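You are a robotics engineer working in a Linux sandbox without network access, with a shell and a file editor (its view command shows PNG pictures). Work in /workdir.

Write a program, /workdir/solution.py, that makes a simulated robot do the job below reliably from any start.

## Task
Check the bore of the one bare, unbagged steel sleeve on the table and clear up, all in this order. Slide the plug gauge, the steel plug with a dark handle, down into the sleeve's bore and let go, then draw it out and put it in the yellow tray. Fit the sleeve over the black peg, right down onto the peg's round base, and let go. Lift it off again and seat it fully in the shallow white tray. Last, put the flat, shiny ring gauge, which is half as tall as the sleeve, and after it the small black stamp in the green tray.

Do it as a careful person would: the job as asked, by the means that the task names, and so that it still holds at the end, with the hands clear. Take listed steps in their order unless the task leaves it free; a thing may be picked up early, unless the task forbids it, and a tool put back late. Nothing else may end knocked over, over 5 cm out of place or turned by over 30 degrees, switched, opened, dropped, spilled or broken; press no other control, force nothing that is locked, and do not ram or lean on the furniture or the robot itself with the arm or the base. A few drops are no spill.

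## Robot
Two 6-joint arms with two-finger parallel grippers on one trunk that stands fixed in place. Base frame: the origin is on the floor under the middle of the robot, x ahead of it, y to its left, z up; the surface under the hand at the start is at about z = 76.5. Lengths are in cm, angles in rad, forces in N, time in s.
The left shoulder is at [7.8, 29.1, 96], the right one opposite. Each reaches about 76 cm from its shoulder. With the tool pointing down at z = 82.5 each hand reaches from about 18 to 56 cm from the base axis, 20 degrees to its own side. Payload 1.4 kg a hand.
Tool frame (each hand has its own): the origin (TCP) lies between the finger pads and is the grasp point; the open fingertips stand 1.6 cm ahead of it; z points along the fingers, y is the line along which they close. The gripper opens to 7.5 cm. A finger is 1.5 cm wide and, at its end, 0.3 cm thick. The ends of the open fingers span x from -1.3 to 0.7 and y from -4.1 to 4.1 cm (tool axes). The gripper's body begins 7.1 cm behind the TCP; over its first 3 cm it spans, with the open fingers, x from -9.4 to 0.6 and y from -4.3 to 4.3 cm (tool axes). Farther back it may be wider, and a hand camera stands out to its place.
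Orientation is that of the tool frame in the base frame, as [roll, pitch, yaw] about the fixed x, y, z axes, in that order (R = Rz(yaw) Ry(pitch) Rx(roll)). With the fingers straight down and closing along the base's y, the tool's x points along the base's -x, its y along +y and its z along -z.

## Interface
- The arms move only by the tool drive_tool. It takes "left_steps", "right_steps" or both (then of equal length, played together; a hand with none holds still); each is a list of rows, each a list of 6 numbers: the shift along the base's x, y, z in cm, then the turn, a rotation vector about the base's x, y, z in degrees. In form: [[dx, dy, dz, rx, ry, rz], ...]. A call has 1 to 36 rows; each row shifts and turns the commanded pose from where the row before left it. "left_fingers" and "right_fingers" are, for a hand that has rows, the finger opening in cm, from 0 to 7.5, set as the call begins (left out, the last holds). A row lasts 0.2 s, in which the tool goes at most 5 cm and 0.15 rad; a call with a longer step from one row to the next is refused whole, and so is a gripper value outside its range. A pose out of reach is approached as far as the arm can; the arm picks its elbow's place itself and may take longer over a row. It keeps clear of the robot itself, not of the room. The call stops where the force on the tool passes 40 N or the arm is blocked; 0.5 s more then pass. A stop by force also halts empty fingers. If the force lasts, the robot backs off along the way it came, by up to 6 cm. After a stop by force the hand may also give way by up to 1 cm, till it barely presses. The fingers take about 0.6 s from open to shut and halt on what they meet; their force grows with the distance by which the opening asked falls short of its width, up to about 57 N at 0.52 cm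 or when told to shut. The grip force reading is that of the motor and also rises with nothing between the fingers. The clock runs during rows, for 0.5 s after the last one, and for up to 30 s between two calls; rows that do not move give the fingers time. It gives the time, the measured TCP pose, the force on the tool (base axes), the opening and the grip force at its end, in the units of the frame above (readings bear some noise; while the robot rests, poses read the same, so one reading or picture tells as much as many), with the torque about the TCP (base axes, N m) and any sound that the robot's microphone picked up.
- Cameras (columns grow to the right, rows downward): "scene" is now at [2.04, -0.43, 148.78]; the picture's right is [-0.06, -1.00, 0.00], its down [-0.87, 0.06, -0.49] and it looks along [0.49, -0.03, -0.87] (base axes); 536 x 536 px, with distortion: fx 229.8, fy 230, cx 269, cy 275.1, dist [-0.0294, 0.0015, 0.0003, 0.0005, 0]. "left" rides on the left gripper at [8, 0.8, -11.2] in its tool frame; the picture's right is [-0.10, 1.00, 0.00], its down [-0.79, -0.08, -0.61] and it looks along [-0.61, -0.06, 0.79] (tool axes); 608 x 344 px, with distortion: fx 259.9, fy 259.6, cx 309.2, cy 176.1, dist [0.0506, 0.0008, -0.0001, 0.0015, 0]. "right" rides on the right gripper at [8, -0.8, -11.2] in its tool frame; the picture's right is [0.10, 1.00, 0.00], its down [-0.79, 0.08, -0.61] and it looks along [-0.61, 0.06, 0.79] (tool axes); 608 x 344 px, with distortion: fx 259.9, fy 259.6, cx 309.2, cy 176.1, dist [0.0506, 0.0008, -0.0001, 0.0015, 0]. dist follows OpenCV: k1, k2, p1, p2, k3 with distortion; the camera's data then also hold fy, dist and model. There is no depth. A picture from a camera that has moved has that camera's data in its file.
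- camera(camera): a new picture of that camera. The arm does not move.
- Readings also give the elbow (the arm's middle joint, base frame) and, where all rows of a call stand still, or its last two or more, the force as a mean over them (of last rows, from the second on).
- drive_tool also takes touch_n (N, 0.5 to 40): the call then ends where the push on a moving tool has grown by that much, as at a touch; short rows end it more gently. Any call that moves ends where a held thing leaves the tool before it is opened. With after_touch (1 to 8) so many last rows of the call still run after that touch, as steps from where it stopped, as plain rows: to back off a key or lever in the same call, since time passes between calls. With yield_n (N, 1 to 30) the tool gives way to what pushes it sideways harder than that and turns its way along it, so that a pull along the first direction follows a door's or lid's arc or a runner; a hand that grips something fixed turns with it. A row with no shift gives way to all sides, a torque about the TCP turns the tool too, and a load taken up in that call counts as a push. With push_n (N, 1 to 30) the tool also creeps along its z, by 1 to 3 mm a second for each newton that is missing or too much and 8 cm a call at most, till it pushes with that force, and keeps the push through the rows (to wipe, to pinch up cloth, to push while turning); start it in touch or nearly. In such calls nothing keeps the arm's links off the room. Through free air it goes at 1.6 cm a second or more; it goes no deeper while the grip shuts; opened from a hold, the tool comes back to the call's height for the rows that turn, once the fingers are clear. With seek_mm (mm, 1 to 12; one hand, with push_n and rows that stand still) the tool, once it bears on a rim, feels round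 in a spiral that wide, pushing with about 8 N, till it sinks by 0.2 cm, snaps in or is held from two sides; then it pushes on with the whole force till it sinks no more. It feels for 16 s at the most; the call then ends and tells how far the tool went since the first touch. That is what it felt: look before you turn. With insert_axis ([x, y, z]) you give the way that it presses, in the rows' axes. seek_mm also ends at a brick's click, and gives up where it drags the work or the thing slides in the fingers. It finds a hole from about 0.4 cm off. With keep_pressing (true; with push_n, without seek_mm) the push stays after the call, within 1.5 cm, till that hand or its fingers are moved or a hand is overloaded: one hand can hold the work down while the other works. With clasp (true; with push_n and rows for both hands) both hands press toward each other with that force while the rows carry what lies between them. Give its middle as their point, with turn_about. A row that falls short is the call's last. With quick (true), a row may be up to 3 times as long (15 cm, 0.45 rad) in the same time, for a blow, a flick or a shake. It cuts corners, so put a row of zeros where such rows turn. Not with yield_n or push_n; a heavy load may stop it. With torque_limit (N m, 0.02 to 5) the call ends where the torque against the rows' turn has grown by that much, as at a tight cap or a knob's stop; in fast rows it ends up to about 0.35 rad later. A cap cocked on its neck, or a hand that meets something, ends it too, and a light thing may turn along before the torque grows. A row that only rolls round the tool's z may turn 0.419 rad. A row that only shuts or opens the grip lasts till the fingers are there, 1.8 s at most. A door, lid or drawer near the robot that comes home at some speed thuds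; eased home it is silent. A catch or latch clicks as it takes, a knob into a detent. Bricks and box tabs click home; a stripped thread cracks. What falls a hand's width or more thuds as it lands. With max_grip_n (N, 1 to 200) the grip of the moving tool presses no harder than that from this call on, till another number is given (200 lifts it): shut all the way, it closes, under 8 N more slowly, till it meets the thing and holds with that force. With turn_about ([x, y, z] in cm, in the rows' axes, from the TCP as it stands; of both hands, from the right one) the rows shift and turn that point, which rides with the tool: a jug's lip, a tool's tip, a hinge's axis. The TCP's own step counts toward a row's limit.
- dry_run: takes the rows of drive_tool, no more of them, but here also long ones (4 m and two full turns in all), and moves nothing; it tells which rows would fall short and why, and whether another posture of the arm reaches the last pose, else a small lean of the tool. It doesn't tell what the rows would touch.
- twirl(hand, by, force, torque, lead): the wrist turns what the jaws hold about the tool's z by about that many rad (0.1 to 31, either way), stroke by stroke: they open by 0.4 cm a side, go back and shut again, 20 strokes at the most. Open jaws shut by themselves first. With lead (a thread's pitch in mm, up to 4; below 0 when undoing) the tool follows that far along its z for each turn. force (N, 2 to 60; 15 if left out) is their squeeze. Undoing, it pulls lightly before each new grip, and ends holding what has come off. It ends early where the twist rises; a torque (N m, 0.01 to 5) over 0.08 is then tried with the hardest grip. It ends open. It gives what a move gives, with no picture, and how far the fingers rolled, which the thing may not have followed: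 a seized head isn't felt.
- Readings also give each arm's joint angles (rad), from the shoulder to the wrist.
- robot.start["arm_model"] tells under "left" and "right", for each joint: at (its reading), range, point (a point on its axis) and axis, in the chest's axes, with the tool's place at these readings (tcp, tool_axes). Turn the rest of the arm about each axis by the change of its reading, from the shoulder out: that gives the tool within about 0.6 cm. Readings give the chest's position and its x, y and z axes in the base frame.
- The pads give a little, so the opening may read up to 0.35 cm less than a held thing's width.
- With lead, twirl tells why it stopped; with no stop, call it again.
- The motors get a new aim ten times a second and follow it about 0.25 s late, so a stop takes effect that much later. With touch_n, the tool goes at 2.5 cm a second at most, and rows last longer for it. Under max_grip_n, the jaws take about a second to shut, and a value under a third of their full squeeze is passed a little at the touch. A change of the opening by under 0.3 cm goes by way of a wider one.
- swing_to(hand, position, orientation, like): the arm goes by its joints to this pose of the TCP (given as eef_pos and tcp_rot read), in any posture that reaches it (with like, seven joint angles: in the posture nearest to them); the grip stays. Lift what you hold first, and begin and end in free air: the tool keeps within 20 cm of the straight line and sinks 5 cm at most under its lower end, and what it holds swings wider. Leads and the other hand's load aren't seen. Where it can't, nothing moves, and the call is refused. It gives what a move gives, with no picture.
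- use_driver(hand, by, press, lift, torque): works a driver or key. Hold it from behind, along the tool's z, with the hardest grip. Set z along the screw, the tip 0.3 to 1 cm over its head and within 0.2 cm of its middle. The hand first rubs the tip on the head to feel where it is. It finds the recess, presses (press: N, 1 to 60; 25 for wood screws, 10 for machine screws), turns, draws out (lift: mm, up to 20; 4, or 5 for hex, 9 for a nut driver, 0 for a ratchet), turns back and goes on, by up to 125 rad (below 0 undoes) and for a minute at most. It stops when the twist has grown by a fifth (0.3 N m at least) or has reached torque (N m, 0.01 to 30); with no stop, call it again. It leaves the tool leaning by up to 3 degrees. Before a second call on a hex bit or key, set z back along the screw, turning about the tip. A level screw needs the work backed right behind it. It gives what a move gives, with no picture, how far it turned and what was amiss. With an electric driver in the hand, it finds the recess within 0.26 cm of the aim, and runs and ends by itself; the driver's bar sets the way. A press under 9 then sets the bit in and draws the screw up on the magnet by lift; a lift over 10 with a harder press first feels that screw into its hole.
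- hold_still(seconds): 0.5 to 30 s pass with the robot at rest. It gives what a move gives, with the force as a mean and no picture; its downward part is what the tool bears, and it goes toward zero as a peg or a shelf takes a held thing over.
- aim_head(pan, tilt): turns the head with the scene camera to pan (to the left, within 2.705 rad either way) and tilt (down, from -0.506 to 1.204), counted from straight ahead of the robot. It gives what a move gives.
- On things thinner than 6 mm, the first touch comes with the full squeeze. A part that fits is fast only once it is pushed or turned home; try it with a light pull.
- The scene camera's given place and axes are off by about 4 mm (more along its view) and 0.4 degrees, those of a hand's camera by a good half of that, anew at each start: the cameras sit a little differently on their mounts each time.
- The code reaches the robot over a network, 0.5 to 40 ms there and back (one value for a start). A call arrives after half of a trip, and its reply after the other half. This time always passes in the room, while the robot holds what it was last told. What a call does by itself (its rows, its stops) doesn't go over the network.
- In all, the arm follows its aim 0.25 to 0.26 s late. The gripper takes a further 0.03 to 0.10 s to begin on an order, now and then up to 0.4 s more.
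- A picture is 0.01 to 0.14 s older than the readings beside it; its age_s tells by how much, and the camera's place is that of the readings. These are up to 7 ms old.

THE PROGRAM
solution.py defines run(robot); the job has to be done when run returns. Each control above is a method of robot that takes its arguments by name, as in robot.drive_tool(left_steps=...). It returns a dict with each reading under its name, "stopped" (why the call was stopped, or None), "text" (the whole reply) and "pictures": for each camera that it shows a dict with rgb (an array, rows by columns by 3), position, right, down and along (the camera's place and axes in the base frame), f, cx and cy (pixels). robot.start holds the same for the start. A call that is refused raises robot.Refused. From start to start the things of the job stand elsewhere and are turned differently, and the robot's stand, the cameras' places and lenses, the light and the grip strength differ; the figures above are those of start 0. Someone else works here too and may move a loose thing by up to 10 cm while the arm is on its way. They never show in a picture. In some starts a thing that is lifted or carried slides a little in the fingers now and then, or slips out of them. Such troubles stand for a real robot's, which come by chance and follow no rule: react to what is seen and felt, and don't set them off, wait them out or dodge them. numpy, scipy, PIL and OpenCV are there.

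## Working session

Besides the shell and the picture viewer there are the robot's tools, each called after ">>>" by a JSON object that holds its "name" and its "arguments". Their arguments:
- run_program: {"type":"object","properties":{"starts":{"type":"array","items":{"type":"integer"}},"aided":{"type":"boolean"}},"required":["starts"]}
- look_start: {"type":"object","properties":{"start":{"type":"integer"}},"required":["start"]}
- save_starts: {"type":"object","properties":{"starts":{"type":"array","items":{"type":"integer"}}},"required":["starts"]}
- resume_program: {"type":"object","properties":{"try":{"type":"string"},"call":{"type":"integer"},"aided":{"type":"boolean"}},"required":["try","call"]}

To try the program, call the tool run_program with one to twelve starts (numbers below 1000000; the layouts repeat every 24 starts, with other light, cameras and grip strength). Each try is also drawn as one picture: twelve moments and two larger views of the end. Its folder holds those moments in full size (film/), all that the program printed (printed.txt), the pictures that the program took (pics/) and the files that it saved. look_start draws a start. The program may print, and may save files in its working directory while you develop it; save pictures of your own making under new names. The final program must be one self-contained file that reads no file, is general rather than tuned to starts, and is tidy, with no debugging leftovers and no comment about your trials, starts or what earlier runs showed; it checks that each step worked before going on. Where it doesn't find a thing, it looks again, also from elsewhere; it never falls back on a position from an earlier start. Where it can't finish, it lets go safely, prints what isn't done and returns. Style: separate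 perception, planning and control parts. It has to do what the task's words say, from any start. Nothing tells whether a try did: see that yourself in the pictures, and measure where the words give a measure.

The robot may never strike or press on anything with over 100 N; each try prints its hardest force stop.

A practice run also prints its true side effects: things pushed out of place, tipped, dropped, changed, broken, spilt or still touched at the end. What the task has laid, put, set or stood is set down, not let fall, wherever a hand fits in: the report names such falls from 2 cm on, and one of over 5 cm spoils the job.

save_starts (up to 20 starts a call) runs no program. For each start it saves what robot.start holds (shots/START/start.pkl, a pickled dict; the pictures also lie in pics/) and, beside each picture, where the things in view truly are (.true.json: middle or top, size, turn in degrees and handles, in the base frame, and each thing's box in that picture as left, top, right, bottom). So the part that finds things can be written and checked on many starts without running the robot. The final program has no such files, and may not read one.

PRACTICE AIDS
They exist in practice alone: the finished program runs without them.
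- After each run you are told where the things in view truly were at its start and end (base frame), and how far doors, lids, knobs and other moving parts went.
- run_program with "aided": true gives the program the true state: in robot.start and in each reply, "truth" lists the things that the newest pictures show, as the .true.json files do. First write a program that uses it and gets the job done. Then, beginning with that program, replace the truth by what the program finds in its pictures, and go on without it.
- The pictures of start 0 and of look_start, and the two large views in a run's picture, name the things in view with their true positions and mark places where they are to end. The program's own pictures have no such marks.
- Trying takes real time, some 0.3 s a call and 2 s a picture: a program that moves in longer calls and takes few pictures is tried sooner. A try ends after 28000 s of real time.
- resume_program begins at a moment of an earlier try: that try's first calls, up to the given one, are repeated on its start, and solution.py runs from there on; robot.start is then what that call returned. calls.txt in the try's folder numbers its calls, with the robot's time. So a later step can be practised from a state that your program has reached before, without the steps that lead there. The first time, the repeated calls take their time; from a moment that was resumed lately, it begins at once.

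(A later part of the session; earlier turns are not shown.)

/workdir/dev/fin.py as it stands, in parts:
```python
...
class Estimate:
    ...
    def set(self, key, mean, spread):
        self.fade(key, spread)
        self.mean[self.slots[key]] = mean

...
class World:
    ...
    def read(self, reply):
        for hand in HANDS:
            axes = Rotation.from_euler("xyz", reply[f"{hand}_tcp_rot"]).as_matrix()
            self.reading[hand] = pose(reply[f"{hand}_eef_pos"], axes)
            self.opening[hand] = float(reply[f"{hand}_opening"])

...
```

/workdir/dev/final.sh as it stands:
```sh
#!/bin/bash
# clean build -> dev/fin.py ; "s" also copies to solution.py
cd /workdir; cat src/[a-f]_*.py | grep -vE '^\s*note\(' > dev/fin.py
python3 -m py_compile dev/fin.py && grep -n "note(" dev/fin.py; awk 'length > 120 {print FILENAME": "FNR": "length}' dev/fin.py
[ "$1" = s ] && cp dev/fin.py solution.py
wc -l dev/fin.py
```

```bash
cd /workdir; cat > dev/lint.py <<'EOF'
import ast,sys,collections,builtins,symtable
src=open(sys.argv[1]).read(); tree=ast.parse(src)
loads=collections.Counter()
for n in ast.walk(tree):
    if isinstance(n,ast.Name) and isinstance(n.ctx,ast.Load): loads[n.id]+=1
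    if isinstance(n,ast.Attribute) and isinstance(n.ctx,ast.Load): loads['.'+n.attr]+=1
top=set()
for n in tree.body:
    if isinstance(n,(ast.FunctionDef,ast.ClassDef)): top.add(n.name)
    if isinstance(n,ast.Assign):
        for t in ast.walk(n):
            if isinstance(t,ast.Name) and isinstance(t.ctx,ast.Store) and t.id.isupper(): top.add(t.id)
    if isinstance(n,(ast.Import,ast.ImportFrom)):
        for a in n.names: top.add(a.asname or a.name)
print('unused top', [t for t in top if not loads[t]])
for c in ast.walk(tree):
    if isinstance(c,ast.ClassDef):
        for f in c.body:
            if isinstance(f,ast.FunctionDef) and not f.name.startswith('__') and not loads['.'+f.name]: print('unused method',c.name,f.name)
    if isinstance(c,ast.Attribute) and isinstance(c.ctx,ast.Store) and not loads['.'+c.attr]: print('unused attr',c.attr,c.lineno)
    if isinstance(c,ast.FunctionDef):
        ld={n.id for n in ast.walk(c) if isinstance(n,ast.Name) and isinstance(n.ctx,ast.Load)}
        st={n.id for n in ast.walk(c) if isinstance(n,ast.Name) and isinstance(n.ctx,ast.Store)}|{a.arg for a in c.args.args}
        u=st-ld-{'_','self'}
        if u: print('unused in',c.name,u)
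def walk(t):
    for s in t.get_symbols():
        if s.is_global() and s.is_referenced() and s.get_name() not in top and not hasattr(builtins,s.get_name()): print('undefined',t.get_name(),s.get_name())
    for k in t.get_children(): walk(k)
walk(symtable.symtable(src,'x','exec'))
EOF
python dev/lint.py dev/fin.py; grep -n "self.robot" dev/fin.py; grep -n -i -E "trial|start [0-9]|debug|TODO|truth|open\(|pickle" dev/fin.py; sed -n '/^class Job/,$p' dev/fin.py; ls runs/018_* -d; head -20 dev/t12.py
```

```text
unused top ['run']
undefined top side
undefined top part
undefined top words
undefined top name
undefined top place
1362:        self.robot, self.world, self.hand, self.chain = robot, world, hand, world.chains[hand]
1426:            reply = self.robot.drive_tool(**{f"{self.hand}_steps": rows[first:first + 36].tolist()}, **options)
1561:        self.robot, self.world, self.arms = robot, world, arms
1564:        return self.world.observe(source, self.robot.camera(camera=source)["pictures"][source])
class Job:
    """Goes through the steps, checks each one and tries it again after a trouble."""

    def __init__(self, robot):
        self.world, self.faults = World(robot.start), (Trouble, robot.Refused, ArithmeticError, ValueError)
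        arms = {hand: Arm(robot, self.world, hand) for hand in HANDS}
        self.scout = Scout(robot, self.world, arms)
        self.handlers = {hand: Handler(arm, self.scout) for hand, arm in arms.items()}
        self.aside, self.done = None, 0

    def holder(self):
        return next((handler for handler in self.handlers.values() if handler.arm.load), None)

    def approach(self, name, goal):
        """Bring the best hand to a thing, with the other one out of the way."""
        pick = plan_pick(self.world, name, goal)
        self.scout.park([hand for hand in HANDS if hand != pick.hand])
        self.handlers[pick.hand].approach(name, pick)
        return self.handlers[pick.hand]

    def transfer(self, name, goal):
        if not self.holder():
            self.scout.find([goal.host, name])
            self.approach(name, goal).pick_up(name, goal)
        self.holder().set_down(goal)
        if not is_at(self.world, name, goal):
            raise Trouble(f"the {name} has not stayed in its place")

    def recover(self, name, afresh):
        """Get the hands clear and learn what has become of a thing; to begin afresh, set it down or look again."""
        for handler in self.handlers.values():
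            handler.back_off()
        if self.holder():
            if afresh:
                self.holder().set_down(self.aside)
        elif name in self.world.things:
            self.world.things[name].missing |= afresh
            self.scout.hunt(name)

    def attempt(self, words, name, goal):
        """Do one step, trying again after troubles; returns whether it is done."""
        trouble = None
        for count in range(ATTEMPTS):
            try:
                if trouble:
                    self.recover(name, afresh=isinstance(trouble, Lost) or count % 3 == 0)
                self.transfer(name, goal)
                return True
            except self.faults as error:
                trouble = error
                print(f"Trying to {words}: {trouble}.")
                if isinstance(trouble, Unfound):
                    break
        return False

    def holds(self, name, goal, seen):
        """Whether a thing is still where it was put, as seen from afar or else from close by."""
        if name not in seen:
            with suppress(Trouble):
                self.approach(name, goal)
        return is_at(self.world, name, goal)

    def first_undone(self):
        """The number of the first step whose result has not held."""
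        self.scout.park()
        _, seen = self.scout.look("scene")
        return next((k for k, (_, name, goal) in enumerate(STEPS)
                     if not goal.entry and not self.holds(name, goal, seen)), len(STEPS))

    def explore(self):
        """Find the fixtures, then the loose things near them, and free spots where a thing could be set aside."""
        self.scout.survey(FIXTURES)
        if not self.world.things:
            raise Unfound("cannot find the trays and the peg")
        self.world.bound(self.scout.look("scene")[0])
        self.scout.survey(SHAPES)
        self.aside = spots_between(np.array([self.world.place(name)[:2, 3] for name in self.world.things]))

    def work(self):
        """Do the steps in order, and do them again from the first one whose result has not held."""
        for _ in range(3):
            while self.done < len(STEPS):
                if not self.attempt(*STEPS[self.done]):
                    return
                self.done += 1
            self.done = self.first_undone()
            if self.done == len(STEPS):
                return

    def clear(self, handler):
        """Empty a hand, on a free spot or else straight below, and take it out of the way."""
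        with suppress(*self.faults):
            if handler.arm.load:
                self.recover(handler.arm.load, afresh=True)
        with suppress(*self.faults):
            if handler.arm.load:
                handler.set_down_below()
            if handler.arm.tool[2, 3] < TABLE + 11:
                handler.arm.withdraw()
            self.scout.park([handler.hand])

    def run(self):
        try:
            self.explore()
            self.work()
        except self.faults as trouble:
            print(f"Cannot go on: {trouble}.")
        for handler in self.handlers.values():
            self.clear(handler)
        for words, _, _ in STEPS[self.done:]:
            print(f"Not done: {words}.")


def run(robot):
    Job(robot).run()
runs/018_start48
runs/018_start49
runs/018_start50
runs/018_start51
runs/018_start52
runs/018_start53
from lk import *
# replay the search for a fallen thing: t12.py RUN:name:look ...
ims=[]
for a in sys.argv[1:]:
    run,name,i=a.split(':')
    w,src,p,tr=load(run,int(i))
    if name not in w.left_at: w.lose(name)
    v,seen=w.observe(src,p);t0=time.time()
    r=w.search(v,name,fallen=True)
    print(a,src,r,'%.0fs'%(time.time()-t0),[(round(float(f[0]),2),f[1],f[2][:3,3].round(1).tolist(),round(lean_of(f[2])/DEG)) for f in sorted(w.finds,key=lambda f:-f[0])[:4]])
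    t=tr.get(name)
    print('   ',apply(w.place(name),np.array([[0,0,SHAPES[name].height/2]]))[0].round(1),round(lean_of(w.place(name))/DEG),t and (t['centre'],t['tilt']),'round %.2f'%w.contour(v,name,None).roundness)
    im=overlay(w,v,seen+[name],1.2)
    ims.append(im[::-1,::-1].copy())
grid(ims,2,'/workdir/view/a.png')
```

```bash
cd /workdir; dev/final.sh s; md5sum solution.py; cat > dev/chk.py <<'EOF'
# end-state check from the saved reports, if any
import glob,sys,os
for d in sorted(glob.glob('/workdir/runs/%s_*'%sys.argv[1])): print(d, os.listdir(d))
EOF
python dev/chk.py 021 | head -2
```

```text
1974 dev/fin.py
576455974423f7c6e62b72bd8896e6c5  solution.py
/workdir/runs/021_start80 ['looks', 'film', 'dev.txt', 'calls.txt', 'solution.py', 'printed.txt', 'moves.pkl', 'pics', 'film.png']
/workdir/runs/021_start81 ['looks', 'film', 'dev.txt', 'calls.txt', 'solution.py', 'printed.txt', 'moves.pkl', 'pics', 'film.png']
```

>>> {"name": "run_program", "arguments": {"starts": [92,93,94,95,96,97,98,99,100,101,102,103]}}

```text
start 92: the program ran to its end; ended at 351 s after 220 calls; force stops 0; side effects: none; picture: runs/022_start92/film.png
truly, at the start (base frame, cm): plug gauge middle [39.2, -26.3, 82.0], turned -66.0 degrees; sleeve's bore top [35.6, 1.4, 76.5], turned 33.0 degrees; yellow sample tray top [52.5, -30.0, 76.7], turned -109.0 degrees; bare steel sleeve middle [35.6, 1.4, 78.2], turned 33.0 degrees; base of the gauge peg top [51.0, -8.0, 77.6], turned 90.0 degrees; white to-measure tray top [62.0, -6.5, 76.8], turned 90.0 degrees; 30 mm ring gauge middle [44.0, 34.2, 77.4], turned 137.0 degrees; green bore-ok tray top [53.5, 18.2, 76.7], turned -96.0 degrees; pre-inked inspection stamp middle [40.1, 23.1, 79.9], turned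 126.0 degrees; yellow sample tray middle [52.5, -30.0, 78.2], turned -109.0 degrees; black bore gauge peg middle [51.0, -8.0, 79.4], turned 90.0 degrees; green bore-ok tray middle [53.5, 18.2, 78.2], turned -96.0 degrees; white to-measure tray middle [62.0, -6.5, 77.5], turned 90.0 degrees; bagged steel sleeve middle [70.3, -34.5, 78.3], turned 34.0 degrees; bagged steel sleeve middle [69.0, -42.5, 78.3], turned 53.0 degrees; bagged steel sleeve middle [71.3, -26.5, 78.3], turned 112.0 degrees
truly, at the end (base frame, cm): plug gauge middle [52.2, -31.3, 82.4], turned -77.0 degrees; sleeve's bore top [61.9, -6.6, 76.9], turned 17.0 degrees; yellow sample tray top [52.5, -30.0, 76.7], turned -109.0 degrees; bare steel sleeve middle [61.9, -6.6, 78.6], turned 17.0 degrees; base of the gauge peg top [51.0, -8.0, 77.6], turned 90.0 degrees; white to-measure tray top [62.0, -6.5, 76.8], turned 90.0 degrees; 30 mm ring gauge middle [54.4, 21.2, 77.8], turned 122.0 degrees; green bore-ok tray top [53.5, 18.2, 76.7], turned -96.0 degrees; pre-inked inspection stamp middle [53.0, 13.7, 80.3], turned 166.0 degrees; lid middle [50.0, -72.0, 101.3], turned 90.0 degrees; green water bottle middle [50.0, -72.0, 89.1], turned 90.0 degrees
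Trying to slide the plug gauge into the sleeve: the plug has slid in the fingers.

start 93: the program ran to its end; ended at 317 s after 183 calls; force stops 0; side effects: none; picture: runs/022_start93/film.png
truly, at the start (base frame, cm): plug gauge middle [44.8, -19.0, 82.0], turned 126.0 degrees; sleeve's bore top [36.1, 1.2, 76.5], turned -93.0 degrees; yellow sample tray top [46.2, -37.7, 76.7], turned 121.0 degrees; bare steel sleeve middle [36.1, 1.2, 78.2], turned -93.0 degrees; base of the gauge peg top [46.0, -8.0, 77.6], turned 90.0 degrees; white to-measure tray top [57.0, -6.5, 76.8], turned 90.0 degrees; 30 mm ring gauge middle [38.0, 31.2, 77.4], turned 76.0 degrees; pre-inked inspection stamp middle [28.6, 13.4, 79.9], turned -18.0 degrees; lid middle [45.0, -72.0, 101.3], turned 90.0 degrees; yellow sample tray middle [46.2, -37.7, 78.2], turned 121.0 degrees; green water bottle middle [45.0, -72.0, 89.1], turned 90.0 degrees; black bore gauge peg middle [46.0, -8.0, 79.4], turned 90.0 degrees; green bore-ok tray middle [49.0, 22.0, 78.2], turned 90.0 degrees; white to-measure tray middle [57.0, -6.5, 77.5], turned 90.0 degrees; bagged steel sleeve middle [64.0, -42.5, 78.3], turned 53.0 degrees
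truly, at the end (base frame, cm): plug gauge middle [48.7, -41.7, 82.4], turned 97.0 degrees; sleeve's bore top [57.5, -9.0, 76.9], turned -85.0 degrees; yellow sample tray top [46.2, -37.7, 76.7], turned 121.0 degrees; bare steel sleeve middle [57.5, -9.0, 78.6], turned -85.0 degrees; base of the gauge peg top [46.0, -8.0, 77.6], turned 91.0 degrees; white to-measure tray top [57.0, -6.5, 76.8], turned 90.0 degrees; 30 mm ring gauge middle [49.0, 25.3, 77.8], turned 84.0 degrees; green bore-ok tray top [49.0, 22.0, 76.7], turned 90.0 degrees; pre-inked inspection stamp middle [49.0, 17.6, 80.3], turned 0.0 degrees; lid middle [45.0, -72.0, 101.3], turned 90.0 degrees; green water bottle middle [45.0, -72.0, 89.1], turned 90.0 degrees; yellow sample tray middle [46.2, -37.7, 78.2], turned 121.0 degrees

start 94: the program ran to its end; ended at 307 s after 184 calls; force stops 0; side effects: none; picture: runs/022_start94/film.png
truly, at the start (base frame, cm): plug gauge middle [51.8, 2.0, 82.0], turned 36.0 degrees; sleeve's bore top [33.9, 19.8, 76.5], turned -76.0 degrees; yellow sample tray top [55.2, 19.8, 76.7], turned 135.0 degrees; bare steel sleeve middle [33.9, 19.8, 78.2], turned -76.0 degrees; base of the gauge peg top [41.7, 30.4, 77.6], turned 135.0 degrees; 30 mm ring gauge middle [4.0, 54.2, 77.4], turned -137.0 degrees; green bore-ok tray top [26.0, 52.8, 76.7], turned -45.0 degrees; black bore gauge peg middle [41.7, 30.4, 79.4], turned 135.0 degrees; green bore-ok tray middle [26.0, 52.8, 78.2], turned -45.0 degrees; white to-measure tray middle [48.4, 39.2, 77.5], turned 135.0 degrees; yellow sample tray middle [55.2, 19.8, 78.2], turned 135.0 degrees
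truly, at the end (base frame, cm): plug gauge middle [56.4, 18.7, 82.4], turned 50.0 degrees; sleeve's bore top [47.7, 40.3, 76.9], turned -10.0 degrees; yellow sample tray top [55.2, 19.8, 76.7], turned 135.0 degrees; bare steel sleeve middle [47.7, 40.3, 78.6], turned -10.0 degrees; base of the gauge peg top [41.7, 30.5, 77.6], turned 134.0 degrees; white to-measure tray top [48.4, 39.3, 76.8], turned 135.0 degrees; 30 mm ring gauge middle [28.6, 50.6, 77.8], turned 149.0 degrees; green bore-ok tray top [26.0, 52.8, 76.7], turned -45.0 degrees; pre-inked inspection stamp middle [22.8, 55.9, 80.3], turned 46.0 degrees; green bore-ok tray middle [26.0, 52.8, 78.2], turned -45.0 degrees; bagged steel sleeve middle [32.2, 68.9, 78.5], turned 175.0 degrees; milky bag middle [31.0, 70.3, 76.7]; milky bag middle [31.9, 69.8, 76.6]; light blue rag middle [11.4, 83.9, 77.4], its own corners [[16.7, 85.8, 76.8], [10.0, 95.3, 76.8], [0.0, 83.7, 76.8], [10.5, 71.7, 76.9]], 79% lying open; black bore gauge peg middle [41.7, 30.5, 79.4], turned 134.0 degrees; white to-measure tray middle [48.4, 39.3, 77.5], turned 135.0 degrees

start 95: the program ran to its end; ended at 326 s after 187 calls; force stops 0; side effects: none; picture: runs/022_start95/film.png
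truly, at the start (base frame, cm): plug gauge middle [34.7, -18.0, 82.0], turned -29.0 degrees; sleeve's bore top [29.4, -6.0, 76.5], turned -47.0 degrees; yellow sample tray top [44.0, -36.9, 76.7], turned -150.0 degrees; bare steel sleeve middle [29.4, -6.0, 78.2], turned -47.0 degrees; base of the gauge peg top [46.0, -8.0, 77.6], turned 90.0 degrees; white to-measure tray top [57.0, -6.5, 76.8], turned 90.0 degrees; 30 mm ring gauge middle [35.2, 30.9, 77.4], turned -121.0 degrees; green bore-ok tray top [47.1, 22.1, 76.7], turned -88.0 degrees; pre-inked inspection stamp middle [28.7, 8.3, 79.9], turned -91.0 degrees; black bore gauge peg middle [46.0, -8.0, 79.4], turned 90.0 degrees; green bore-ok tray middle [47.1, 22.1, 78.2], turned -88.0 degrees; yellow sample tray middle [44.0, -36.9, 78.2], turned -150.0 degrees; white to-measure tray middle [57.0, -6.5, 77.5], turned 90.0 degrees
truly, at the end (base frame, cm): plug gauge middle [41.4, -38.4, 82.4], turned -66.0 degrees; sleeve's bore top [57.7, -8.8, 76.9], turned -64.0 degrees; yellow sample tray top [44.0, -36.9, 76.7], turned -150.0 degrees; bare steel sleeve middle [57.7, -8.8, 78.6], turned -64.0 degrees; base of the gauge peg top [46.0, -8.0, 77.6], turned 90.0 degrees; white to-measure tray top [57.0, -6.5, 76.8], turned 90.0 degrees; 30 mm ring gauge middle [47.4, 25.3, 77.8], turned -119.0 degrees; green bore-ok tray top [47.1, 22.1, 76.7], turned -88.0 degrees; pre-inked inspection stamp middle [47.2, 17.5, 80.3], turned 2.0 degrees; lid middle [45.0, -72.0, 101.3], turned 90.0 degrees; green water bottle middle [45.0, -72.0, 89.1], turned 90.0 degrees; yellow sample tray middle [44.0, -36.9, 78.2], turned -150.0 degrees

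start 96: the program ran to its end; ended at 309 s after 176 calls; force stops 0; side effects: none; picture: runs/022_start96/film.png
truly, at the start (base frame, cm): plug gauge middle [36.2, -22.4, 82.0], turned 127.0 degrees; sleeve's bore top [28.7, -12.0, 76.5], turned 18.0 degrees; yellow sample tray top [50.2, -27.7, 76.7], turned 79.0 degrees; bare steel sleeve middle [28.7, -12.0, 78.2], turned 18.0 degrees; base of the gauge peg top [46.0, -8.0, 77.6], turned 90.0 degrees; white to-measure tray top [57.0, -6.5, 76.8], turned 90.0 degrees; 30 mm ring gauge middle [35.5, 33.3, 77.4], turned 36.0 degrees; pre-inked inspection stamp middle [37.9, 13.8, 79.9], turned 27.0 degrees; lid middle [45.0, -72.0, 101.3], turned 90.0 degrees; green water bottle middle [45.0, -72.0, 89.1], turned 90.0 degrees; green bore-ok tray middle [49.0, 22.0, 78.2], turned 90.0 degrees; black bore gauge peg middle [46.0, -8.0, 79.4], turned 90.0 degrees; yellow sample tray middle [50.2, -27.7, 78.2], turned 79.0 degrees; white to-measure tray middle [57.0, -6.5, 77.5], turned 90.0 degrees; bagged steel sleeve middle [64.0, -42.5, 78.3], turned 53.0 degrees
truly, at the end (base frame, cm): plug gauge middle [49.4, -32.0, 82.4], turned 102.0 degrees; sleeve's bore top [57.5, -9.1, 76.9], turned -7.0 degrees; yellow sample tray top [50.2, -27.7, 76.7], turned 79.0 degrees; bare steel sleeve middle [57.5, -9.1, 78.6], turned -7.0 degrees; base of the gauge peg top [46.0, -8.0, 77.6], turned 90.0 degrees; white to-measure tray top [57.0, -6.5, 76.8], turned 90.0 degrees; 30 mm ring gauge middle [49.4, 25.2, 77.8], turned 21.0 degrees; green bore-ok tray top [49.0, 22.0, 76.7], turned 90.0 degrees; pre-inked inspection stamp middle [49.1, 17.4, 80.3], turned 1.0 degrees; green water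 bottle middle [45.0, -72.0, 89.1], turned 90.0 degrees

start 97: the program ran to its end; ended at 315 s after 183 calls; force stops 0; side effects: none; picture: runs/022_start97/film.png
truly, at the start (base frame, cm): plug gauge middle [36.7, -19.1, 82.0], turned -178.0 degrees; sleeve's bore top [29.6, 1.0, 76.5], turned 20.0 degrees; yellow sample tray top [48.0, -25.0, 76.7], turned 90.0 degrees; bare steel sleeve middle [29.6, 1.0, 78.2], turned 20.0 degrees; base of the gauge peg top [46.0, -8.0, 77.6], turned 90.0 degrees; white to-measure tray top [57.0, -6.5, 76.8], turned 90.0 degrees; 30 mm ring gauge middle [37.0, 39.0, 77.4], turned 86.0 degrees; pre-inked inspection stamp middle [48.6, 8.1, 79.9], turned 154.0 degrees; yellow sample tray middle [48.0, -25.0, 78.2], turned 90.0 degrees; black bore gauge peg middle [46.0, -8.0, 79.4], turned 90.0 degrees; bagged steel sleeve middle [65.3, -34.5, 78.3], turned 34.0 degrees; bagged steel sleeve middle [66.3, -26.5, 78.3], turned 112.0 degrees; bagged steel sleeve middle [64.0, -42.5, 78.3], turned 53.0 degrees; bagged steel sleeve middle [66.3, -18.9, 78.3], turned -172.0 degrees; white to-measure tray middle [57.0, -6.5, 77.5], turned 90.0 degrees; bagged steel sleeve middle [72.5, -30.5, 78.3], turned -129.0 degrees
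truly, at the end (base frame, cm): plug gauge middle [48.0, -29.4, 82.4], turned 169.0 degrees; sleeve's bore top [57.6, -9.0, 76.9], turned -63.0 degrees; yellow sample tray top [48.0, -25.0, 76.7], turned 90.0 degrees; bare steel sleeve middle [57.6, -9.0, 78.6], turned -63.0 degrees; base of the gauge peg top [46.3, -8.1, 77.6], turned 93.0 degrees; white to-measure tray top [57.0, -6.5, 76.8], turned 90.0 degrees; 30 mm ring gauge middle [48.2, 25.3, 77.8], turned 65.0 degrees; green bore-ok tray top [48.3, 22.1, 76.7], turned -89.0 degrees; pre-inked inspection stamp middle [48.3, 17.7, 80.3], turned -178.0 degrees; green water bottle middle [45.0, -72.0, 89.1], turned 90.0 degrees

start 98: the program ran to its end; ended at 339 s after 199 calls; force stops 0; side effects: none; picture: runs/022_start98/film.png
truly, at the start (base frame, cm): plug gauge middle [40.7, -27.9, 82.0], turned 168.0 degrees; sleeve's bore top [39.4, -11.0, 76.5], turned -171.0 degrees; bare steel sleeve middle [39.4, -11.0, 78.2], turned -171.0 degrees; base of the gauge peg top [51.0, -8.0, 77.6], turned 90.0 degrees; white to-measure tray top [62.0, -6.5, 76.8], turned 90.0 degrees; 30 mm ring gauge middle [37.5, 29.3, 77.4], turned 88.0 degrees; green bore-ok tray top [51.1, 15.1, 76.7], turned -5.0 degrees; pre-inked inspection stamp middle [39.2, -0.7, 79.9], turned -166.0 degrees; black bore gauge peg middle [51.0, -8.0, 79.4], turned 90.0 degrees; green bore-ok tray middle [51.1, 15.1, 78.2], turned -5.0 degrees; yellow sample tray middle [53.7, -33.7, 78.2], turned 106.0 degrees; white to-measure tray middle [62.0, -6.5, 77.5], turned 90.0 degrees
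truly, at the end (base frame, cm): plug gauge middle [53.4, -32.3, 82.4], turned 170.0 degrees; sleeve's bore top [62.2, -9.2, 76.9], turned -169.0 degrees; yellow sample tray top [53.7, -33.7, 76.7], turned 106.0 degrees; bare steel sleeve middle [62.2, -9.2, 78.6], turned -169.0 degrees; base of the gauge peg top [51.0, -8.0, 77.6], turned 90.0 degrees; white to-measure tray top [62.0, -6.5, 76.8], turned 90.0 degrees; 30 mm ring gauge middle [48.0, 15.3, 77.8], turned 6.0 degrees; green bore-ok tray top [51.1, 15.1, 76.7], turned -5.0 degrees; pre-inked inspection stamp middle [55.5, 14.7, 80.3], turned -94.0 degrees; lid middle [50.0, -72.0, 101.3], turned 90.0 degrees; green water bottle middle [50.0, -72.0, 89.1], turned 90.0 degrees
Trying to put the ring gauge in the green tray: the ring has been moved.

start 99: the program ran to its end; ended at 337 s after 194 calls; force stops 0; side effects: none; picture: runs/022_start99/film.png
truly, at the start (base frame, cm): plug gauge middle [34.4, -16.4, 82.0], turned 69.0 degrees; sleeve's bore top [33.4, -2.2, 76.5], turned -176.0 degrees; yellow sample tray top [37.4, -32.6, 76.7], turned -61.0 degrees; bare steel sleeve middle [33.4, -2.2, 78.2], turned -176.0 degrees; base of the gauge peg top [46.0, -13.0, 77.6], turned 90.0 degrees; white to-measure tray top [57.0, -11.5, 76.8], turned 90.0 degrees; 30 mm ring gauge middle [34.6, 29.6, 77.4], turned -113.0 degrees; pre-inked inspection stamp middle [35.2, 17.7, 79.9], turned 123.0 degrees; yellow sample tray middle [37.4, -32.6, 78.2], turned -61.0 degrees; black bore gauge peg middle [46.0, -13.0, 79.4], turned 90.0 degrees; white to-measure tray middle [57.0, -11.5, 77.5], turned 90.0 degrees; bagged steel sleeve middle [66.3, -31.5, 78.3], turned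 112.0 degrees; bagged steel sleeve middle [65.3, -39.5, 78.3], turned 34.0 degrees; bagged steel sleeve middle [66.3, -23.9, 78.3], turned -172.0 degrees; bagged steel sleeve middle [64.0, -47.5, 78.3], turned 53.0 degrees; bagged steel sleeve middle [69.0, -16.5, 78.3], turned -70.0 degrees
truly, at the end (base frame, cm): plug gauge middle [38.8, -35.3, 82.4], turned 35.0 degrees; sleeve's bore top [57.5, -11.6, 76.9], turned 147.0 degrees; yellow sample tray top [37.4, -32.6, 76.7], turned -61.0 degrees; bare steel sleeve middle [57.5, -11.6, 78.6], turned 147.0 degrees; base of the gauge peg top [46.0, -13.0, 77.6], turned 90.0 degrees; white to-measure tray top [57.0, -11.5, 76.8], turned 90.0 degrees; 30 mm ring gauge middle [49.4, 25.1, 77.8], turned -133.0 degrees; green bore-ok tray top [48.6, 22.0, 76.7], turned 81.0 degrees; pre-inked inspection stamp middle [48.0, 17.5, 80.3], turned 172.0 degrees; yellow sample tray middle [37.4, -32.6, 78.2], turned -61.0 degrees; green water bottle middle [45.0, -77.0, 89.1], turned 90.0 degrees
Trying to put the ring gauge in the green tray: the ring has been moved.

start 100: the program ran to its end; ended at 371 s after 214 calls; force stops 0; side effects: none; picture: runs/022_start100/film.png
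truly, at the start (base frame, cm): plug gauge middle [40.0, -6.2, 82.0], turned 43.0 degrees; sleeve's bore top [36.0, 3.1, 76.5], turned 40.0 degrees; yellow sample tray top [49.5, -30.6, 76.7], turned 135.0 degrees; bare steel sleeve middle [36.0, 3.1, 78.2], turned 40.0 degrees; base of the gauge peg top [51.0, -3.0, 77.6], turned 90.0 degrees; white to-measure tray top [62.0, -1.5, 76.8], turned 90.0 degrees; 30 mm ring gauge middle [38.4, 29.3, 77.4], turned -91.0 degrees; pre-inked inspection stamp middle [43.3, 16.9, 79.9], turned -143.0 degrees; yellow sample tray middle [49.5, -30.6, 78.2], turned 135.0 degrees; black bore gauge peg middle [51.0, -3.0, 79.4], turned 90.0 degrees; bagged steel sleeve middle [69.0, -37.5, 78.3], turned 53.0 degrees; bagged steel sleeve middle [70.3, -29.5, 78.3], turned 34.0 degrees; bagged steel sleeve middle [71.3, -21.5, 78.3], turned 112.0 degrees; bagged steel sleeve middle [71.3, -13.9, 78.3], turned -172.0 degrees; green bore-ok tray middle [54.0, 27.0, 78.2], turned 90.0 degrees; white to-measure tray middle [62.0, -1.5, 77.5], turned 90.0 degrees
truly, at the end (base frame, cm): plug gauge middle [48.7, -29.5, 82.4], turned 10.0 degrees; sleeve's bore top [62.2, 0.9, 76.9], turned 38.0 degrees; yellow sample tray top [49.5, -30.6, 76.7], turned 135.0 degrees; bare steel sleeve middle [62.2, 0.9, 78.6], turned 38.0 degrees; base of the gauge peg top [50.8, -3.1, 77.6], turned 89.0 degrees; white to-measure tray top [62.0, -1.5, 76.8], turned 90.0 degrees; 30 mm ring gauge middle [54.7, 30.2, 77.8], turned -89.0 degrees; green bore-ok tray top [54.0, 27.0, 76.7], turned 90.0 degrees; pre-inked inspection stamp middle [53.7, 22.4, 80.3], turned 180.0 degrees; lid middle [50.0, -67.0, 101.3], turned 90.0 degrees; green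 water bottle middle [50.0, -67.0, 89.1], turned 90.0 degrees
Trying to put the ring gauge in the green tray: the ring has slipped out of the fingers.

start 101: the program ran to its end; ended at 367 s after 214 calls; force stops 0; side effects: none; picture: runs/022_start101/film.png
truly, at the start (base frame, cm): plug gauge middle [29.5, -13.5, 82.0], turned -172.0 degrees; sleeve's bore top [29.0, -4.0, 76.5], turned 151.0 degrees; yellow sample tray top [38.4, -26.6, 76.7], turned -3.0 degrees; bare steel sleeve middle [29.0, -4.0, 78.2], turned 151.0 degrees; base of the gauge peg top [46.0, -8.0, 77.6], turned 90.0 degrees; white to-measure tray top [57.0, -6.5, 76.8], turned 90.0 degrees; 30 mm ring gauge middle [31.5, 32.5, 77.4], turned -101.0 degrees; green bore-ok tray top [48.9, 31.8, 76.7], turned 88.0 degrees; pre-inked inspection stamp middle [30.3, 14.3, 79.9], turned -103.0 degrees; black bore gauge peg middle [46.0, -8.0, 79.4], turned 90.0 degrees; yellow sample tray middle [38.4, -26.6, 78.2], turned -3.0 degrees; green bore-ok tray middle [48.9, 31.8, 78.2], turned 88.0 degrees; white to-measure tray middle [57.0, -6.5, 77.5], turned 90.0 degrees
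truly, at the end (base frame, cm): plug gauge middle [34.0, -26.2, 82.4], turned 160.0 degrees; sleeve's bore top [57.4, -8.9, 76.9], turned 122.0 degrees; yellow sample tray top [38.4, -26.6, 76.7], turned -3.0 degrees; bare steel sleeve middle [57.4, -8.9, 78.6], turned 122.0 degrees; base of the gauge peg top [45.9, -8.0, 77.6], turned 90.0 degrees; white to-measure tray top [57.0, -6.5, 76.8], turned 90.0 degrees; 30 mm ring gauge middle [49.0, 28.6, 77.8], turned -144.0 degrees; green bore-ok tray top [48.9, 31.8, 76.7], turned 88.0 degrees; pre-inked inspection stamp middle [49.1, 36.3, 80.3], turned -2.0 degrees; lid middle [45.0, -72.0, 101.3], turned 90.0 degrees; green water bottle middle [45.0, -72.0, 89.1], turned 90.0 degrees; yellow sample tray middle [38.4, -26.6, 78.2], turned -3.0 degrees
Trying to seat the sleeve in the white tray: the sleeve has slipped out of the fingers.
Trying to put the ring gauge in the green tray: the ring has been moved.

start 102: the program ran to its end; ended at 332 s after 195 calls; force stops 0; side effects: none; picture: runs/022_start102/film.png
truly, at the start (base frame, cm): plug gauge middle [47.6, -21.8, 82.0], turned 1.0 degrees; sleeve's bore top [33.1, -10.0, 76.5], turned 21.0 degrees; yellow sample tray top [47.9, -37.1, 76.7], turned -37.0 degrees; bare steel sleeve middle [33.1, -10.0, 78.2], turned 21.0 degrees; base of the gauge peg top [51.0, -8.0, 77.6], turned 90.0 degrees; white to-measure tray top [62.0, -6.5, 76.8], turned 90.0 degrees; 30 mm ring gauge middle [33.8, 21.6, 77.4], turned 115.0 degrees; green bore-ok tray top [52.6, 17.6, 76.7], turned 88.0 degrees; pre-inked inspection stamp middle [35.8, 0.3, 79.9], turned 12.0 degrees; lid middle [50.0, -72.0, 101.3], turned 90.0 degrees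; yellow sample tray middle [47.9, -37.1, 78.2], turned -37.0 degrees; green bore-ok tray middle [52.6, 17.6, 78.2], turned 88.0 degrees; green water bottle middle [50.0, -72.0, 89.1], turned 90.0 degrees; black bore gauge peg middle [51.0, -8.0, 79.4], turned 90.0 degrees
truly, at the end (base frame, cm): plug gauge middle [44.3, -34.3, 82.4], turned -13.0 degrees; sleeve's bore top [61.9, -9.2, 76.9], turned 26.0 degrees; yellow sample tray top [47.9, -37.1, 76.7], turned -37.0 degrees; bare steel sleeve middle [61.9, -9.2, 78.6], turned 26.0 degrees; base of the gauge peg top [51.0, -8.0, 77.6], turned 90.0 degrees; white to-measure tray top [62.0, -6.5, 76.8], turned 90.0 degrees; 30 mm ring gauge middle [53.2, 20.8, 77.8], turned 121.0 degrees; green bore-ok tray top [52.6, 17.6, 76.7], turned 88.0 degrees; pre-inked inspection stamp middle [52.5, 13.1, 80.3], turned -3.0 degrees; lid middle [50.0, -72.0, 101.3], turned 90.0 degrees; green water bottle middle [50.0, -72.0, 89.1], turned 90.0 degrees; yellow sample tray middle [47.9, -37.1, 78.2], turned -37.0 degrees
Trying to put the ring gauge in the green tray: the ring has slid in the fingers.

start 103: the program ran to its end; ended at 338 s after 200 calls; force stops 0; side effects: none; picture: runs/022_start103/film.png
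truly, at the start (base frame, cm): plug gauge middle [37.1, -16.5, 82.0], turned 18.0 degrees; sleeve's bore top [37.6, -5.4, 76.5], turned 125.0 degrees; yellow sample tray top [42.4, -33.7, 76.7], turned -7.0 degrees; bare steel sleeve middle [37.6, -5.4, 78.2], turned 125.0 degrees; base of the gauge peg top [51.0, -8.0, 77.6], turned 90.0 degrees; white to-measure tray top [62.0, -6.5, 76.8], turned 90.0 degrees; 30 mm ring gauge middle [35.6, 39.4, 77.4], turned -166.0 degrees; pre-inked inspection stamp middle [48.2, 10.1, 79.9], turned -141.0 degrees; black bore gauge peg middle [51.0, -8.0, 79.4], turned 90.0 degrees; yellow sample tray middle [42.4, -33.7, 78.2], turned -7.0 degrees; green bore-ok tray middle [54.9, 27.7, 78.2], turned 95.0 degrees
truly, at the end (base frame, cm): plug gauge middle [38.0, -33.1, 82.4], turned -11.0 degrees; sleeve's bore top [62.1, -9.3, 76.9], turned 118.0 degrees; yellow sample tray top [42.4, -33.7, 76.7], turned -7.0 degrees; bare steel sleeve middle [62.1, -9.3, 78.6], turned 118.0 degrees; base of the gauge peg top [50.8, -8.4, 77.6], turned 92.0 degrees; white to-measure tray top [62.0, -6.5, 76.8], turned 90.0 degrees; 30 mm ring gauge middle [54.8, 30.8, 77.8], turned -177.0 degrees; green bore-ok tray top [54.9, 27.7, 76.7], turned 95.0 degrees; pre-inked inspection stamp middle [54.9, 23.2, 80.3], turned -175.0 degrees; yellow sample tray middle [42.4, -33.7, 78.2], turned -7.0 degrees; green water bottle middle [50.0, -72.0, 89.1], turned 90.0 degrees
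```

```bash
cd /workdir; head -30 runs/022_start101/calls.txt | cut -c1-200; ls runs/022_start101/pics | head -20; ls runs/022_start101/pics | wc -l; grep -n "fingers" runs/022_start101/calls.txt | cut -c1-200 | head -30
```

```text
1 0.9 s drive_tool
2 4.9 s drive_tool
3 5.8 s drive_tool
4 9.9 s drive_tool
5 9.9 s camera
6 16.1 s camera
7 17.0 s camera
8 22.1 s camera
9 29.0 s drive_tool
10 29.0 s camera
11 33.6 s drive_tool
12 35.5 s drive_tool
13 36.4 s drive_tool
14 36.4 s camera
15 39.3 s drive_tool
16 39.3 s camera
17 41.1 s drive_tool
18 43.0 s drive_tool
19 45.5 s drive_tool
20 45.5 s camera
21 48.7 s drive_tool
22 48.7 s camera
23 51.7 s drive_tool
24 51.7 s camera
25 53.9 s drive_tool
26 53.9 s camera
27 57.2 s drive_tool
28 59.3 s drive_tool
29 59.3 s camera
30 65.7 s drive_tool
000_left.json
000_left.png
000_right.json
000_right.png
000_scene.json
000_scene.png
006_scene.json
006_scene.png
007_scene.json
007_scene.png
008_scene.json
008_scene.png
009_scene.json
009_scene.png
012_right.json
012_right.png
017_right.json
017_right.png
019_right.json
019_right.png
156
```

```bash
cd /workdir; cat > dev/rel.py <<'EOF'
import glob,sys,os,cv2,numpy as np
rows=[]
for d in sorted(glob.glob('/workdir/runs/%s_*'%sys.argv[1]),key=lambda s:int(s.split('start')[1])):
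    ps=sorted(glob.glob(d+'/pics/*.png'))[3:]
    pre=[a for a,b in zip(ps,ps[1:]) if 'scene' in b and 'scene' not in a]
    txt=open(d+'/printed.txt').read()
    k1=txt.count('into the sleeve'); k3=k1+txt.count('yellow tray')+txt.count('over the peg')
    pair=[]
    for p in (pre[k1],pre[k3+2]):
        im=cv2.imread(p)[::-1,::-1][100:344,170:440].copy()
        cv2.putText(im,d.split('start')[1],(4,18),0,.6,(255,0,255),2); pair.append(im)
    rows.append(np.hstack(pair))
while len(rows)%3: rows.append(rows[0]*0)
cv2.imwrite('/workdir/view/a.png',np.vstack([np.hstack(rows[i:i+3]) for i in range(0,len(rows),3)]))
EOF
python dev/rel.py 022
```

```text
(no output)
```

View /workdir/view/a.png

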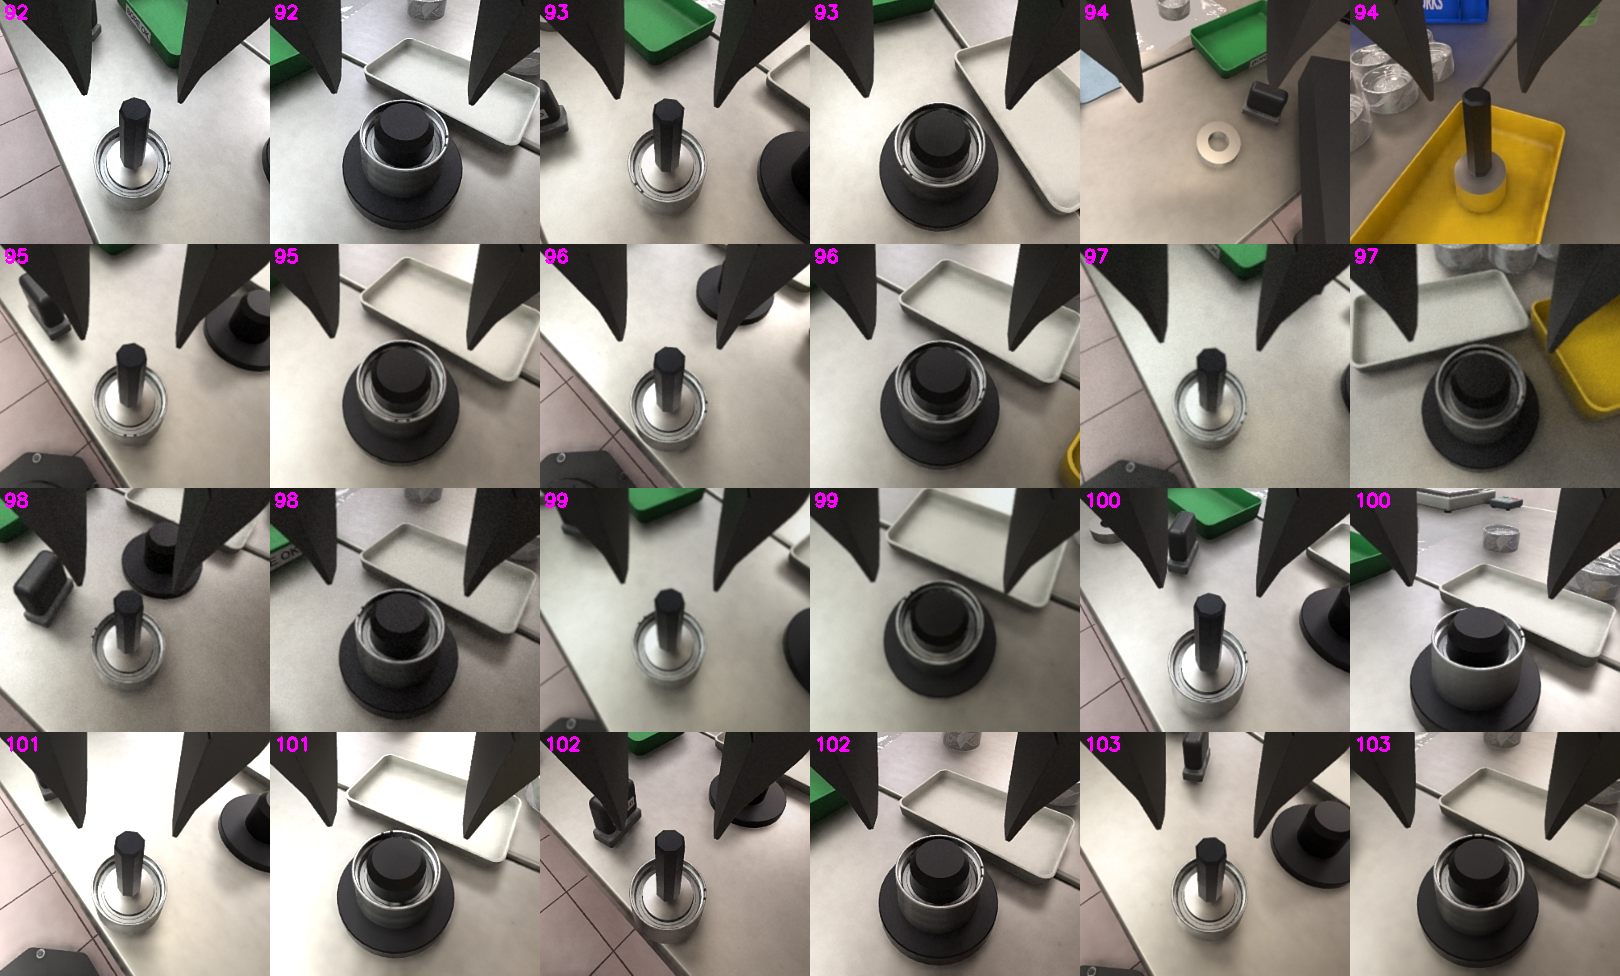

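```bash
cd /workdir; cat > dev/rel2.py <<'EOF'
import glob,cv2,numpy as np
def tile(p,t):
    im=cv2.imread(p)[::-1,::-1][60:344,104:504].copy(); cv2.putText(im,t+' '+p.split('/')[-1],(4,18),0,.55,(255,0,255),2); return im
ps=sorted(glob.glob('runs/022_start94/pics/*.png'))[3:]
pre=[a for a,b in zip(ps,ps[1:]) if 'scene' in b and 'scene' not in a]
top=[tile(p,'94') for p in pre[1:5]]
ps=[p for p in sorted(glob.glob('runs/022_start98/pics/*left.png'))[1:]]
low=[tile(p,'98') for p in ps[:4]]
cv2.imwrite('view/a.png',np.vstack([np.hstack(top),np.hstack(low)]))
EOF
python dev/rel2.py
```

```text
(no output)
```

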